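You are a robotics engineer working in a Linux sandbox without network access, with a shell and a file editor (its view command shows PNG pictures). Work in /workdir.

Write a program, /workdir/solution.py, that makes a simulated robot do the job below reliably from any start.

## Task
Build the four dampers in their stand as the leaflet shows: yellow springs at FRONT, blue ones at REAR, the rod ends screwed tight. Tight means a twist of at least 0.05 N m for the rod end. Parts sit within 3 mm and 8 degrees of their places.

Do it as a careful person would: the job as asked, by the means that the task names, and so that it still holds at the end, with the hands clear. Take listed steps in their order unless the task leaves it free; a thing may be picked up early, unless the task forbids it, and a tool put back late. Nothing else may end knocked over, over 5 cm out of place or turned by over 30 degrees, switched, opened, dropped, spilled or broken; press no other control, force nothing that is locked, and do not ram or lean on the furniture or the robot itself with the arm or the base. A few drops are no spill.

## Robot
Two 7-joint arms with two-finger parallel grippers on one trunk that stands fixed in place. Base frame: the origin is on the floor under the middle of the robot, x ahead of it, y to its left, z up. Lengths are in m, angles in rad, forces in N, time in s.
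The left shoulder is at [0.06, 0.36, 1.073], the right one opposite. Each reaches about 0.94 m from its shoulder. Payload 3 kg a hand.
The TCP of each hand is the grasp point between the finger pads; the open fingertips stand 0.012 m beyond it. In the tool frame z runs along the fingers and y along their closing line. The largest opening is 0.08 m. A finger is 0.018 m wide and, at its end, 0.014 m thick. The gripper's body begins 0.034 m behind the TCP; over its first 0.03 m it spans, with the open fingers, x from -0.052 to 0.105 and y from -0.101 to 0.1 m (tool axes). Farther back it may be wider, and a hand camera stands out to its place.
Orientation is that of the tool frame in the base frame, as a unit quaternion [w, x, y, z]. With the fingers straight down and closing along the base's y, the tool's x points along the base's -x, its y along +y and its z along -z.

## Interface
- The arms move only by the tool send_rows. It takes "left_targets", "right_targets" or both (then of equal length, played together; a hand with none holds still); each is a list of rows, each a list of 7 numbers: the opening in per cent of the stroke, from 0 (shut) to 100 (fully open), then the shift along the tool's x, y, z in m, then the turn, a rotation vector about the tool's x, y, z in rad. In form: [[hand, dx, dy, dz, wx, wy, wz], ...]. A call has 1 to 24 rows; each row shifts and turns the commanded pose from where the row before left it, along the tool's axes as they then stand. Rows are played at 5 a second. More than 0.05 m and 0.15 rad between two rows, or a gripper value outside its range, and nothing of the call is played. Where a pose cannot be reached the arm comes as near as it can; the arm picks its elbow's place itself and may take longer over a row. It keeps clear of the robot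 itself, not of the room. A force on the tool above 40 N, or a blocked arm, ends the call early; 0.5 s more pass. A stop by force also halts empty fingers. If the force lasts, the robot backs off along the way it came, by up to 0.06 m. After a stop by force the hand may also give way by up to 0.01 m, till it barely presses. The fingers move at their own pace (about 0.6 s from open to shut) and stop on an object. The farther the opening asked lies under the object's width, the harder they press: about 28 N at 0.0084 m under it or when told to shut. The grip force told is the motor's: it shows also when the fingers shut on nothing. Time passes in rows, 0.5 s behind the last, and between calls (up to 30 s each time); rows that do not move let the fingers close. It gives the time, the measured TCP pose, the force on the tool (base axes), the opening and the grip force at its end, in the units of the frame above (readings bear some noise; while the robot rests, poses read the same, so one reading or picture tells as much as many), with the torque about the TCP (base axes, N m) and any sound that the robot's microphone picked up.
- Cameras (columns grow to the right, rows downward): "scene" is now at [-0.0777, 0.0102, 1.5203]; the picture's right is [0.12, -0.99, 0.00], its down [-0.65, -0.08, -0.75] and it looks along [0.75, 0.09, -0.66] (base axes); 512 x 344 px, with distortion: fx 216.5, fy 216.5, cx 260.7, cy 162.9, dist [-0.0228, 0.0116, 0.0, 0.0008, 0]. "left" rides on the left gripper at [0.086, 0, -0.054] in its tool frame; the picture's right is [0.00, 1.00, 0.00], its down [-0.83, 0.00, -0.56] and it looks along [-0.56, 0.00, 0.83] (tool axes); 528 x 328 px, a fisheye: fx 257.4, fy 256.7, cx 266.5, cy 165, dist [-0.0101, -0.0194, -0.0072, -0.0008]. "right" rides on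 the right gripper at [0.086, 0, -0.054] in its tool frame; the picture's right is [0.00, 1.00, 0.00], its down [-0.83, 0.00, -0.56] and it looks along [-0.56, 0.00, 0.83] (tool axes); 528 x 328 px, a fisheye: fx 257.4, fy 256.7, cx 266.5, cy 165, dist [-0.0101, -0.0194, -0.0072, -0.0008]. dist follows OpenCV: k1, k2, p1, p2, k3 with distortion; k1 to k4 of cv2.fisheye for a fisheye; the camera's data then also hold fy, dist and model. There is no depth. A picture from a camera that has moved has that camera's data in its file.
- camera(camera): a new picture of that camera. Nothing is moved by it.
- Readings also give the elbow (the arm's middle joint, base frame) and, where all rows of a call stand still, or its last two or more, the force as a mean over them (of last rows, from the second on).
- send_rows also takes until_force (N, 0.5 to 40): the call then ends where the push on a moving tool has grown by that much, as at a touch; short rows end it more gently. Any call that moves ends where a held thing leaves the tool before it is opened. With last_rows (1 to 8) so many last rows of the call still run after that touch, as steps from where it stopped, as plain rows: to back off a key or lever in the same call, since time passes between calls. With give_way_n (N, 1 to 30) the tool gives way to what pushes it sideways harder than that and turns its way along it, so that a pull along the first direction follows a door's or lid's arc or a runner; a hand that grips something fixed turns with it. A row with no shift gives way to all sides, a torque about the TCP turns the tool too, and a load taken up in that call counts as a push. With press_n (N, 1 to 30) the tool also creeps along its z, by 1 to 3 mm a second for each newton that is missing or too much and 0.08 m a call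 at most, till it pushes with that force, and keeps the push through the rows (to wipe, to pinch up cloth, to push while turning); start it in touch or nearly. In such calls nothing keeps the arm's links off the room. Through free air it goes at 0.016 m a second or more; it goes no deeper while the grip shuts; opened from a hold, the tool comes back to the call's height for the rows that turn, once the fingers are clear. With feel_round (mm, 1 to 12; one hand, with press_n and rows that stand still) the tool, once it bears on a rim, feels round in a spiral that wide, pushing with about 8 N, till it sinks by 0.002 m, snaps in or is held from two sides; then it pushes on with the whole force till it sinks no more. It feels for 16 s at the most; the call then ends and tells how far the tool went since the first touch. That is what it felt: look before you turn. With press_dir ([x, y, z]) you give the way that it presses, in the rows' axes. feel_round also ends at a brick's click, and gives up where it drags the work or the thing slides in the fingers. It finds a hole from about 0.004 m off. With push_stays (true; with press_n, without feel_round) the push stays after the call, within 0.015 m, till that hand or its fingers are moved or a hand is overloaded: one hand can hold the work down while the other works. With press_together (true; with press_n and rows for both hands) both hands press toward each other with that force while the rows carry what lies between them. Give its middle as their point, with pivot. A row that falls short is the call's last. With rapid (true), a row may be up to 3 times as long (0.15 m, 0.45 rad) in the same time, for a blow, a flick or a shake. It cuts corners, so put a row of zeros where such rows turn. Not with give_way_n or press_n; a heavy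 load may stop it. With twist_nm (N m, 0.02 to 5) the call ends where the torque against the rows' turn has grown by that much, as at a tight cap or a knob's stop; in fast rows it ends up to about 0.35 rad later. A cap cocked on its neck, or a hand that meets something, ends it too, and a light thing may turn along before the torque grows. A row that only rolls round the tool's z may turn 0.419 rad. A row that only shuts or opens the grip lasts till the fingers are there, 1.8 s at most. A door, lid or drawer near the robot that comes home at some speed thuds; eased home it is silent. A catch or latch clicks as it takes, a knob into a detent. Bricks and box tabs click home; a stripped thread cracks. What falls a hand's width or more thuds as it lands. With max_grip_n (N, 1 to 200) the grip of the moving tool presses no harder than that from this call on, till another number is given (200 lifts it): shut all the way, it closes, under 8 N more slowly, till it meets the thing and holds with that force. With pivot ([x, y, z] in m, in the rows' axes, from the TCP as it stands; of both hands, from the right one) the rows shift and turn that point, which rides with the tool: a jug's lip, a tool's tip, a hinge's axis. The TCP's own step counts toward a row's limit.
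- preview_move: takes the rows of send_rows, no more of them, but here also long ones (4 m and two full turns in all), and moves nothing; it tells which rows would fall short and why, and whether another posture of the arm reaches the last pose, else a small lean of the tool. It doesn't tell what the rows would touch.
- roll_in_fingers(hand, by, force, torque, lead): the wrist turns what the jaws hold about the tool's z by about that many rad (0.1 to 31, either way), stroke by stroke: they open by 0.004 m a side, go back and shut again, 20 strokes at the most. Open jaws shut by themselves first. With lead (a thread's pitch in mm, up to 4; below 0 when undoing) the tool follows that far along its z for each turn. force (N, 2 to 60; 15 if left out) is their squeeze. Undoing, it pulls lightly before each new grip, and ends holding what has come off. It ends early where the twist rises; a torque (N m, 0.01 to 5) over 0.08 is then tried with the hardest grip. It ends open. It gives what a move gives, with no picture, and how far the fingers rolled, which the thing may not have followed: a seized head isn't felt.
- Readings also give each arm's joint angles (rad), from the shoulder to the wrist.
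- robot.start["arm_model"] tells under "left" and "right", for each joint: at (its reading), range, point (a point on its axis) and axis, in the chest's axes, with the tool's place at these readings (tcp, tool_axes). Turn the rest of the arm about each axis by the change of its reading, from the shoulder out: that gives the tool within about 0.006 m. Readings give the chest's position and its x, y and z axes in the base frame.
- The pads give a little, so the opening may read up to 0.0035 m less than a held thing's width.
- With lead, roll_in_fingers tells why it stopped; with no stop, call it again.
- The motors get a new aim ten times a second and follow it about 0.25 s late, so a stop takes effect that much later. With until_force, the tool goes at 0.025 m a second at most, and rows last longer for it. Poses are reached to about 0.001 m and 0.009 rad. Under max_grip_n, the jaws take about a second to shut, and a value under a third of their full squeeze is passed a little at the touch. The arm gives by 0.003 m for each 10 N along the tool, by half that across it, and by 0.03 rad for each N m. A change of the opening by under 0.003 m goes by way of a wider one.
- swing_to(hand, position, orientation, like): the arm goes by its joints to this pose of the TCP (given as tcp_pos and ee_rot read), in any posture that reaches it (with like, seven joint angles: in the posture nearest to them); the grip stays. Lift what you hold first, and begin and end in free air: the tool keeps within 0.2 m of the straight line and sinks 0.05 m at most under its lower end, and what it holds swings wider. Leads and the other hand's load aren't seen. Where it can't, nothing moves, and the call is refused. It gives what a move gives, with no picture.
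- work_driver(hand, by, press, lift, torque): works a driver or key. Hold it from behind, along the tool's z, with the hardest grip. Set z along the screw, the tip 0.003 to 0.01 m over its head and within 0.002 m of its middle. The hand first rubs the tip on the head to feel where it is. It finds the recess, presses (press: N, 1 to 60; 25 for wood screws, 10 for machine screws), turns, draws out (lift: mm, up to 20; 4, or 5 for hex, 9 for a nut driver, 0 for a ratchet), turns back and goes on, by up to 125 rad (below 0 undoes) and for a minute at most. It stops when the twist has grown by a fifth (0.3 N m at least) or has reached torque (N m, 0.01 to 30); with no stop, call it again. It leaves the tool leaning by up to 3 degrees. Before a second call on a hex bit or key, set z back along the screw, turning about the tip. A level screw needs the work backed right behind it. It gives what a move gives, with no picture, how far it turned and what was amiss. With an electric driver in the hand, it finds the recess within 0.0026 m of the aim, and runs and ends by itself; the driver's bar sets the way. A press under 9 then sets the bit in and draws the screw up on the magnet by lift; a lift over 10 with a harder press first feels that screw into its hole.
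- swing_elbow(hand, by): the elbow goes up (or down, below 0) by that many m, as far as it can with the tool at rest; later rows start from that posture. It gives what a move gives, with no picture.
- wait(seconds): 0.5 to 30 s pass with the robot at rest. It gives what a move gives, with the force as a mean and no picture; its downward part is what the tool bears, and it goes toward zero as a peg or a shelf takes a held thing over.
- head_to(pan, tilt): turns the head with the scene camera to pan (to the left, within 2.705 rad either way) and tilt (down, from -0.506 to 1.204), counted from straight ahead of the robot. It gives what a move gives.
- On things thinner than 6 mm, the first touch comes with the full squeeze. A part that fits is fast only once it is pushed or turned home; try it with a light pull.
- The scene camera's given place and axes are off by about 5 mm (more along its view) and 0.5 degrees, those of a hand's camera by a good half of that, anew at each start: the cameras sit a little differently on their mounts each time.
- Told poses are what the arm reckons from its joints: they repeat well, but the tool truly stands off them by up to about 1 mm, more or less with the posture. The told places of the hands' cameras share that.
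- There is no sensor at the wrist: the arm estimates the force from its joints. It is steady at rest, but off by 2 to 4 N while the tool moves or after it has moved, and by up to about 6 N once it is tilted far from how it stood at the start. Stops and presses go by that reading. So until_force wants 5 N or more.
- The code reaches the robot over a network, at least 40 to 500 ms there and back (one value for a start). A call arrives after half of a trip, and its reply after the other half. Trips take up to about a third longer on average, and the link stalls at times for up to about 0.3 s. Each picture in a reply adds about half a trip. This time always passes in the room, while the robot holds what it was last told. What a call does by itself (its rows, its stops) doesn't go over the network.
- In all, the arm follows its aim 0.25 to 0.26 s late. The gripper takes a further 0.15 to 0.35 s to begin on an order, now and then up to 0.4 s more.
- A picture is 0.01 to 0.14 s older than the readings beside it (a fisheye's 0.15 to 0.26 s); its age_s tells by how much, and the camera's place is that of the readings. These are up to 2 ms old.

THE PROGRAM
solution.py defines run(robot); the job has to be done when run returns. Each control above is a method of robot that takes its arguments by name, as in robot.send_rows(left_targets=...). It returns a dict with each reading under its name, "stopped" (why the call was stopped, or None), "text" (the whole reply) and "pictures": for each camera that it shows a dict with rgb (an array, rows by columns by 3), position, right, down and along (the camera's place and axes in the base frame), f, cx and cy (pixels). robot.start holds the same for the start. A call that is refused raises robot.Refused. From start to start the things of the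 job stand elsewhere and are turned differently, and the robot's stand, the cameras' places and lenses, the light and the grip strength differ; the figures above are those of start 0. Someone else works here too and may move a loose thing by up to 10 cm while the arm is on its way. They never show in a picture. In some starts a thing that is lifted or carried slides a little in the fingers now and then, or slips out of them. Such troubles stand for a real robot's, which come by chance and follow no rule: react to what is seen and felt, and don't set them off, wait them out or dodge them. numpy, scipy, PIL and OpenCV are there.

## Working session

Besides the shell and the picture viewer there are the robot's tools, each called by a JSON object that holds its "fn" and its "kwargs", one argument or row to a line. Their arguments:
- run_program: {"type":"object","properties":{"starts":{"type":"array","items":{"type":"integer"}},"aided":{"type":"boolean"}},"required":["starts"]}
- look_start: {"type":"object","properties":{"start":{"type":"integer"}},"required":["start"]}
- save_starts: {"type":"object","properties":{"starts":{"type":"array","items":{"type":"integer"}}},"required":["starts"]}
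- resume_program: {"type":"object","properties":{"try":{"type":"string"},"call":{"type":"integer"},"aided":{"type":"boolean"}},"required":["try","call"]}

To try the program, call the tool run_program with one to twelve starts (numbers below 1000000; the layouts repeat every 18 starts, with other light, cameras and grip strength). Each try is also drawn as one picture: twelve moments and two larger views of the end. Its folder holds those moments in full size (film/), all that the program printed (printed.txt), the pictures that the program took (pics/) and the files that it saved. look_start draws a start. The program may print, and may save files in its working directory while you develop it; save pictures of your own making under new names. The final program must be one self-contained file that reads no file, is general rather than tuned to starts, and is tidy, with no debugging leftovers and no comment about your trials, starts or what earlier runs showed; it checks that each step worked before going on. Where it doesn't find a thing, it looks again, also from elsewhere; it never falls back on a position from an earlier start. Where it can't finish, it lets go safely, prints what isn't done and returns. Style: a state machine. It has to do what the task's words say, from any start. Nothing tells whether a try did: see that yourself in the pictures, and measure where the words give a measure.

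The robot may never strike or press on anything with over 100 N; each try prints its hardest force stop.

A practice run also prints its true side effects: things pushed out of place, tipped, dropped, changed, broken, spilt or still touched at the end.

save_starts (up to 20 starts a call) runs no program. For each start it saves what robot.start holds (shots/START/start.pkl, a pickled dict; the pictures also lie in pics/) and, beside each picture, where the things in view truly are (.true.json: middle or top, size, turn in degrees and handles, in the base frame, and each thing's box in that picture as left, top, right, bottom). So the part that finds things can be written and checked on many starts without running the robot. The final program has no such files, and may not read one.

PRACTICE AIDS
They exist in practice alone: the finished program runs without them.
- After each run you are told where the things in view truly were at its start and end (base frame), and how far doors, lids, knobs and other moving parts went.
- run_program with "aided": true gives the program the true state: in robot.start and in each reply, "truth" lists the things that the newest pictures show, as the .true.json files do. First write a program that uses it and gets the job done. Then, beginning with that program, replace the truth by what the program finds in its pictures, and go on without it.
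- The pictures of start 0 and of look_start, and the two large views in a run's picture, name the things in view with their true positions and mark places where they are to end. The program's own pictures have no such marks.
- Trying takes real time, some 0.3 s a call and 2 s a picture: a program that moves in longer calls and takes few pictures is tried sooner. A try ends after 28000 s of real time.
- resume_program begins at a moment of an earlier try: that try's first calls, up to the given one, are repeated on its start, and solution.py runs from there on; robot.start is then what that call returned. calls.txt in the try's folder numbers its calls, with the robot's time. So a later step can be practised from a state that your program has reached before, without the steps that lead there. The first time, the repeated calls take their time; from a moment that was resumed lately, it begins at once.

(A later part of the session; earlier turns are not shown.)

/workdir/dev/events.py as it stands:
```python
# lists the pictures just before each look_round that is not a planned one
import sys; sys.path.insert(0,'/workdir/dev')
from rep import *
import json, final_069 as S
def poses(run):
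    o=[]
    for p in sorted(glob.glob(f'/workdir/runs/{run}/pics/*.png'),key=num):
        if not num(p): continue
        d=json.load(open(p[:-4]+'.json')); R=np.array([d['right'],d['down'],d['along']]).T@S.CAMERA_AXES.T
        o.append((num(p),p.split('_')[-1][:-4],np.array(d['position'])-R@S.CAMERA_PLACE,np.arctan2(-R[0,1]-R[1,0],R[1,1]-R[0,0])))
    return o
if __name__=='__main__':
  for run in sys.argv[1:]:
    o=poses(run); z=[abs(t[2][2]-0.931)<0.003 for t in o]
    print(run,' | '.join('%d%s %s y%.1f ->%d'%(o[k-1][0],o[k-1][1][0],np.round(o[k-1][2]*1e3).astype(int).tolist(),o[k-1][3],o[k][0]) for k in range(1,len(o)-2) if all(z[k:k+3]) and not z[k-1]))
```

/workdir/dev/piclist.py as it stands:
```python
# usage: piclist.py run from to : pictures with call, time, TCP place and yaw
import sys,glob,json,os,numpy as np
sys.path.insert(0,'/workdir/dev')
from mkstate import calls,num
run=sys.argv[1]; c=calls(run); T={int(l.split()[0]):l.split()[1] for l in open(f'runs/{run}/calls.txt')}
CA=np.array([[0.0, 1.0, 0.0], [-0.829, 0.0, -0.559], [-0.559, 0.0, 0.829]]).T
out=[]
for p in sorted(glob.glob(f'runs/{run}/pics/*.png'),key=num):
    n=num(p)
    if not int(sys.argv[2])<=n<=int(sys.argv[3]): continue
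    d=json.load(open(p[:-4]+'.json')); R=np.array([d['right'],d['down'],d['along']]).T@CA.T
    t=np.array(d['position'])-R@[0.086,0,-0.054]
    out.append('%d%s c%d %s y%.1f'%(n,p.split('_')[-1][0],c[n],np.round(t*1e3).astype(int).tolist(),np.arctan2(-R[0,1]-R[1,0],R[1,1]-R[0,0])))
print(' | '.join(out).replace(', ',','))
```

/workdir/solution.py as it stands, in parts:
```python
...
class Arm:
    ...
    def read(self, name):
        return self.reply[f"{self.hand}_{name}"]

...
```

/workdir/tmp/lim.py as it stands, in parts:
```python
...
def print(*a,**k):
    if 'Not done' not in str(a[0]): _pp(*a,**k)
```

View /workdir/tmp/m.png

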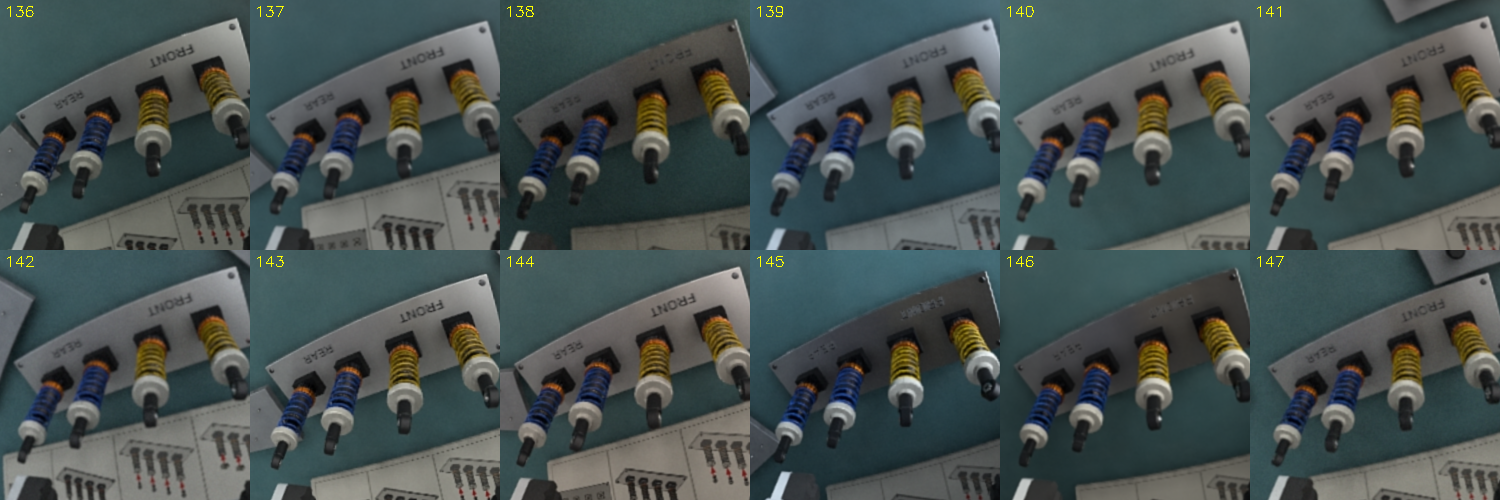

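```bash
cd /workdir && cat > tmp/a.py <<'E'
import pickle,glob,numpy as np
def load(f):
    with open(f,'rb') as h:
        while True:
            try: d=pickle.load(h); d.pop('pic',None); yield d
            except EOFError: return
rows=[]; sounds={}
for f in sorted(glob.glob('runs/05[5689]_*/log.pkl')):
    L=list(load(f))
    for d in L:
        for k in d:
            if 'sound' in k and d[k]: sounds[str(d[k])[:40]]=sounds.get(str(d[k])[:40],0)+1
    for s in range(4):
        y=0.119-0.056*s; seq=[]
        for d in L:
            if d['tag'] in('tighten tightening %d'%s,'run_down tightening %d'%s) and d['call']=='send_rows':
                h=[k for k in d['kw'] if 'targets' in k][0].split('_')[0]
                e=[t for t in d.get('truth',[]) if t['name'].endswith('end') and abs(t['centre'][1]-y)<0.01]; b=[t for t in d.get('truth',[]) if t['name'].endswith('body') and abs(t['centre'][1]-y)<0.01]
                w=min(d[h+'_gripper_width'],0.0145)
                if e and b: seq.append((d['tag'][0],e[0]['yaw']-b[0]['yaw'],d[h+'_grasp_force']*(np.sqrt(.0145**2-w*w)+.2*w),d[h+'_torque'][2],d['n']))
        if len(seq)>40:
            yaw=np.degrees(np.unwrap(np.radians([q[1] for q in seq]))); yaw-=yaw[0]
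            rows.append((yaw[-1],f[5:17],s,' '.join('%s%d/%d'%(q[0],v+2040,q[2]*1e3) for q,v in list(zip(seq,yaw))[-26:]),max(q[2] for q in seq[-20:]),yaw[-1]-yaw.min()))
rows=sorted(r for r in rows if r[0]<-1900); print(len(rows),sounds); print([(int(r[0]),int(r[4]*1e3),int(r[5])) for r in rows])
for r in rows[:3]+[rows[len(rows)//2]]+rows[-2:]: print(r[:4])
E
python3 tmp/a.py; grep -v "send_rows\|camera\|swing_to" runs/071_start143/calls.txt | head; python3 dev/piclist.py 071_start143 540 690;  python3 dev/piclist.py 071_start143 783 1384 | cut -c1-2600
```

```text
45 {}
[(-2222, 96, 78), (-2219, 94, 0), (-2219, 98, 0), (-2217, 114, 0), (-2216, 250, 0), (-2216, 83, 0), (-2214, 87, 0), (-2211, 93, 0), (-2208, 89, 1), (-2206, 90, 0), (-2205, 82, 1), (-2205, 86, 0), (-2205, 91, 0), (-2205, 91, 0), (-2202, 83, 0), (-2202, 96, 0), (-2202, 85, 0), (-2201, 80, 0), (-2200, 80, 0), (-2200, 84, 0), (-2200, 85, 0), (-2200, 85, 0), (-2199, 87, 0), (-2199, 85, 0), (-2199, 80, 0), (-2199, 84, 0), (-2199, 78, 0), (-2199, 82, 0), (-2199, 92, 0), (-2199, 79, 0), (-2199, 75, 1), (-2198, 76, 0), (-2198, 75, 0), (-2198, 82, 0), (-2198, 84, 0), (-2196, 77, 1), (-2196, 84, 0), (-2196, 83, 1), (-2196, 80, 0), (-2195, 83, 0), (-2195, 81, 0), (-2195, 80, 1), (-2195, 86, 0), (-2193, 116, 0), (-2191, 116, 1)]
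(np.float64(-2222.0), '055_start58/', 1, 'r-171/53 r-171/55 r-171/52 r-172/50 r-171/37 r-172/3 r-172/0 t-172/0 t-172/1 t-172/0 t-172/1 t-172/0 t-172/0 t-171/5 t-171/30 t-172/61 t-172/72 t-173/84 t-173/96 t-173/89 t-173/81 t-173/50 t-173/35 t-182/0 t-182/1 t-182/0')
(np.float64(-2219.0), '055_start55/', 0, 'r-125/26 r-124/15 r-125/0 r-125/1 t-125/0 t-125/0 t-125/0 t-125/1 t-125/0 t-125/1 t-125/28 t-133/44 t-140/54 t-143/62 t-147/66 t-150/64 t-153/65 t-157/68 t-160/74 t-162/76 t-165/94 t-165/91 t-165/85 t-179/0 t-179/1 t-179/0')
(np.float64(-2219.0), '055_start61/', 3, 'r-84/0 r-101/18 r-114/25 r-126/39 r-126/36 r-126/30 r-126/27 r-126/1 r-126/0 t-126/0 t-126/0 t-126/4 t-128/35 t-137/40 t-145/65 t-149/63 t-152/67 t-156/76 t-159/74 t-162/92 t-167/98 t-167/90 t-167/61 t-167/0 t-179/13 t-179/1')
(np.float64(-2199.0), '055_start50/', 0, 'r-68/0 r-68/1 r-86/8 r-118/28 r-118/17 r-119/2 r-118/0 t-118/0 t-118/1 t-118/0 t-118/0 t-118/27 t-126/41 t-136/49 t-144/68 t-148/63 t-151/65 t-154/71 t-156/79 t-159/87 t-159/74 t-159/48 t-159/26 t-158/4 t-159/2 t-159/0')
(np.float64(-2193.0), '055_start55/', 3, 'r-80/2 r-97/15 r-125/32 r-124/23 r-125/30 r-125/25 r-125/5 r-125/0 r-125/1 t-125/0 t-128/0 t-128/0 t-128/1 t-128/0 t-128/1 t-128/2 t-129/37 t-136/42 t-144/53 t-147/116 t-151/115 t-152/101 t-152/89 t-152/0 t-153/0 t-153/2')
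(np.float64(-2191.0), '055_start55/', 2, 'r-73/14 r-107/21 r-118/28 r-119/26 r-119/25 r-119/14 r-118/1 r-118/2 t-118/0 t-118/6 t-118/0 t-118/2 t-118/0 t-118/0 t-118/5 t-122/34 t-130/45 t-139/45 t-147/108 t-151/116 t-152/104 t-152/86 t-151/32 t-151/1 t-151/1 t-151/0')
541r c491 [764,-50,896] y-0.0 | 544r c494 [750,-42,931] y-0.5 | 546r c496 [749,-56,930] y0.4 | 548r c498 [759,-65,931] y1.3 | 552r c502 [763,-51,886] y-2.8 | 567r c516 [762,-51,886] y-2.7 | 579r c528 [763,-50,886] y-2.7 | 592r c540 [763,-51,886] y-2.7 | 604r c552 [764,-50,885] y-2.7 | 616r c564 [764,-50,885] y-2.7 | 629r c576 [763,-50,884] y-2.7 | 641r c588 [763,-50,884] y-2.7 | 646r c593 [747,-47,930] y-0.2 | 648r c595 [752,-59,931] y0.7 | 651r c597 [762,-66,931] y1.6 | 654r c600 [740,-54,868] y-0.0 | 668r c614 [751,-41,931] y-0.7 | 670r c616 [748,-52,930] y0.2 | 672r c618 [756,-64,931] y1.1 | 675r c620 [752,-41,931] y-0.7 | 677r c622 [748,-53,931] y0.2 | 679r c624 [755,-64,931] y1.1 | 685r c630 [763,-51,885] y-2.9
783l c726 [761,21,930] y-1.4 | 786l c728 [751,12,930] y-0.5 | 788l c730 [750,-1,930] y0.4 | 806l c748 [765,5,886] y0.2 | 820l c761 [764,5,885] y1.2 | 835l c776 [764,4,886] y1.1 | 847l c788 [765,5,885] y1.1 | 860l c801 [765,4,885] y1.2 | 874l c814 [764,4,884] y1.1 | 886l c826 [765,5,884] y1.1 | 898l c838 [765,5,884] y1.1 | 911l c850 [765,5,884] y1.1 | 923l c862 [765,5,884] y1.1 | 935l c874 [764,4,883] y1.1 | 947l c886 [765,4,883] y1.1 | 960l c898 [765,4,882] y1.1 | 991l c929 [760,75,930] y-1.3 | 993l c931 [751,66,930] y-0.4 | 995l c933 [751,53,930] y0.5 | 1003l c941 [764,60,886] y0.5 | 1016l c954 [764,60,886] y1.2 | 1029l c966 [764,61,886] y1.2 | 1043l c980 [764,60,885] y1.2 | 1055l c992 [765,60,886] y1.2 | 1067l c1004 [764,60,885] y1.2 | 1080l c1016 [764,60,884] y1.2 | 1092l c1028 [764,60,884] y1.2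 | 1104l c1040 [765,60,884] y1.2 | 1116l c1052 [765,60,883] y1.2 | 1129l c1064 [765,60,883] y1.2 | 1143l c1078 [765,60,882] y1.2 | 1155l c1090 [765,60,882] y1.2 | 1179l c1114 [759,131,930] y-1.2 | 1181l c1116 [751,121,929] y-0.3 | 1183l c1118 [751,108,930] y0.6 | 1202l c1136 [764,117,886] y0.6 | 1213l c1147 [764,117,886] y1.3 | 1225l c1159 [763,116,886] y1.3 | 1238l c1172 [765,116,886] y1.4 | 1254l c1187 [765,116,885] y1.3 | 1266l c1199 [765,117,885] y1.3 | 1278l c1211 [765,116,885] y1.3 | 1290l c1223 [766,117,885] y1.3 | 1302l c1235 [765,116,884] y1.3 | 1315l c1247 [765,116,883] y1.3 | 1327l c1259 [765,116,883] y1.3 | 1339l c1271 [764,117,883] y1.3 | 1351l c1283 [765,116,882] y1.3 | 1384l c1315 [759,131,931] y-1.2
```

```bash
cd /workdir && cmp solution.py runs/071_start147/solution.py && echo same-as-run && awk 'length>120' solution.py | wc -l && grep -n -i "open(\|pickle\|imwrite\|truth\|debug\|trial\|todo" solution.py; grep -n "^import\|^from\|print(" solution.py; python3 - <<'E'
import ast,re
s=open('solution.py').read(); t=ast.parse(s)
names={n.name for n in ast.walk(t) if isinstance(n,(ast.FunctionDef,ast.ClassDef))}|{n.id for n in ast.walk(t) if isinstance(n,ast.Name) and isinstance(n.ctx,ast.Store)}|{a.asname or a.name for n in ast.walk(t) if isinstance(n,(ast.Import,ast.ImportFrom)) for a in n.names}
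print('unused:',[n for n in names if len(re.findall(r'\b%s\b'%n,s))<2])
E
python3 dev/piclist.py 071_start138 60 420 | tr '|' '\n' | grep -c ",109[0-9]\]\|,10[0-9][0-9]\]"; python3 dev/events.py 071_start138 071_start141 | cut -c1-330; cat runs/071_start1{36,37,38,39,40,41,42,43,44,45,46,47}/printed.txt | sort | uniq -c
```

```text
same-as-run
0
5:from collections import Counter, namedtuple
6:from contextlib import suppress
7:from copy import copy
8:from itertools import combinations, product, takewhile
10:import cv2
11:import numpy as np
12:from scipy.spatial.distance import cdist
13:from scipy.spatial.transform import Rotation
929:                print(f"{state.__name__}: {trouble}")
936:                print(f"Not done: {what} of damper {socket + 1}, counted from FRONT.")
938:            print("All four dampers are built and tight.")
unused: []
3
071_start138 135l [802, 296, 871] y0.7 ->149 | 167l [585, 162, 980] y0.4 ->170 | 287l [610, 322, 835] y-0.4 ->297 | 599r [765, -48, 896] y-0.0 ->603 | 772r [765, -48, 883] y-2.7 ->806 | 967l [764, 7, 883] y1.1 ->1004 | 1164l [764, 63, 882] y1.2 ->1192 | 1352l [764, 119, 883] y1.3 ->1392
071_start141 133l [829, 252, 871] y-0.3 ->146 | 154l [745, 102, 870] y-0.5 ->171 | 216l [673, 242, 835] y-0.7 ->227 | 244l [585, 163, 980] y0.4 ->247 | 587r [767, -49, 896] y0.0 ->590 | 751r [766, -49, 882] y-2.7 ->784 | 944l [764, 8, 883] y1.1 ->981 | 1140l [765, 63, 883] y1.2 ->1176 | 1332l [765, 120, 882] y1.3 ->1366
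     12 All four dampers are built and tight.
      2 carry_part: the body slipped out of the fingers
      2 carry_part: the yellow spring slipped out of the fingers
      1 check_part: the cup is not seen in its place
      1 run_down: the damper does not stand upright
```

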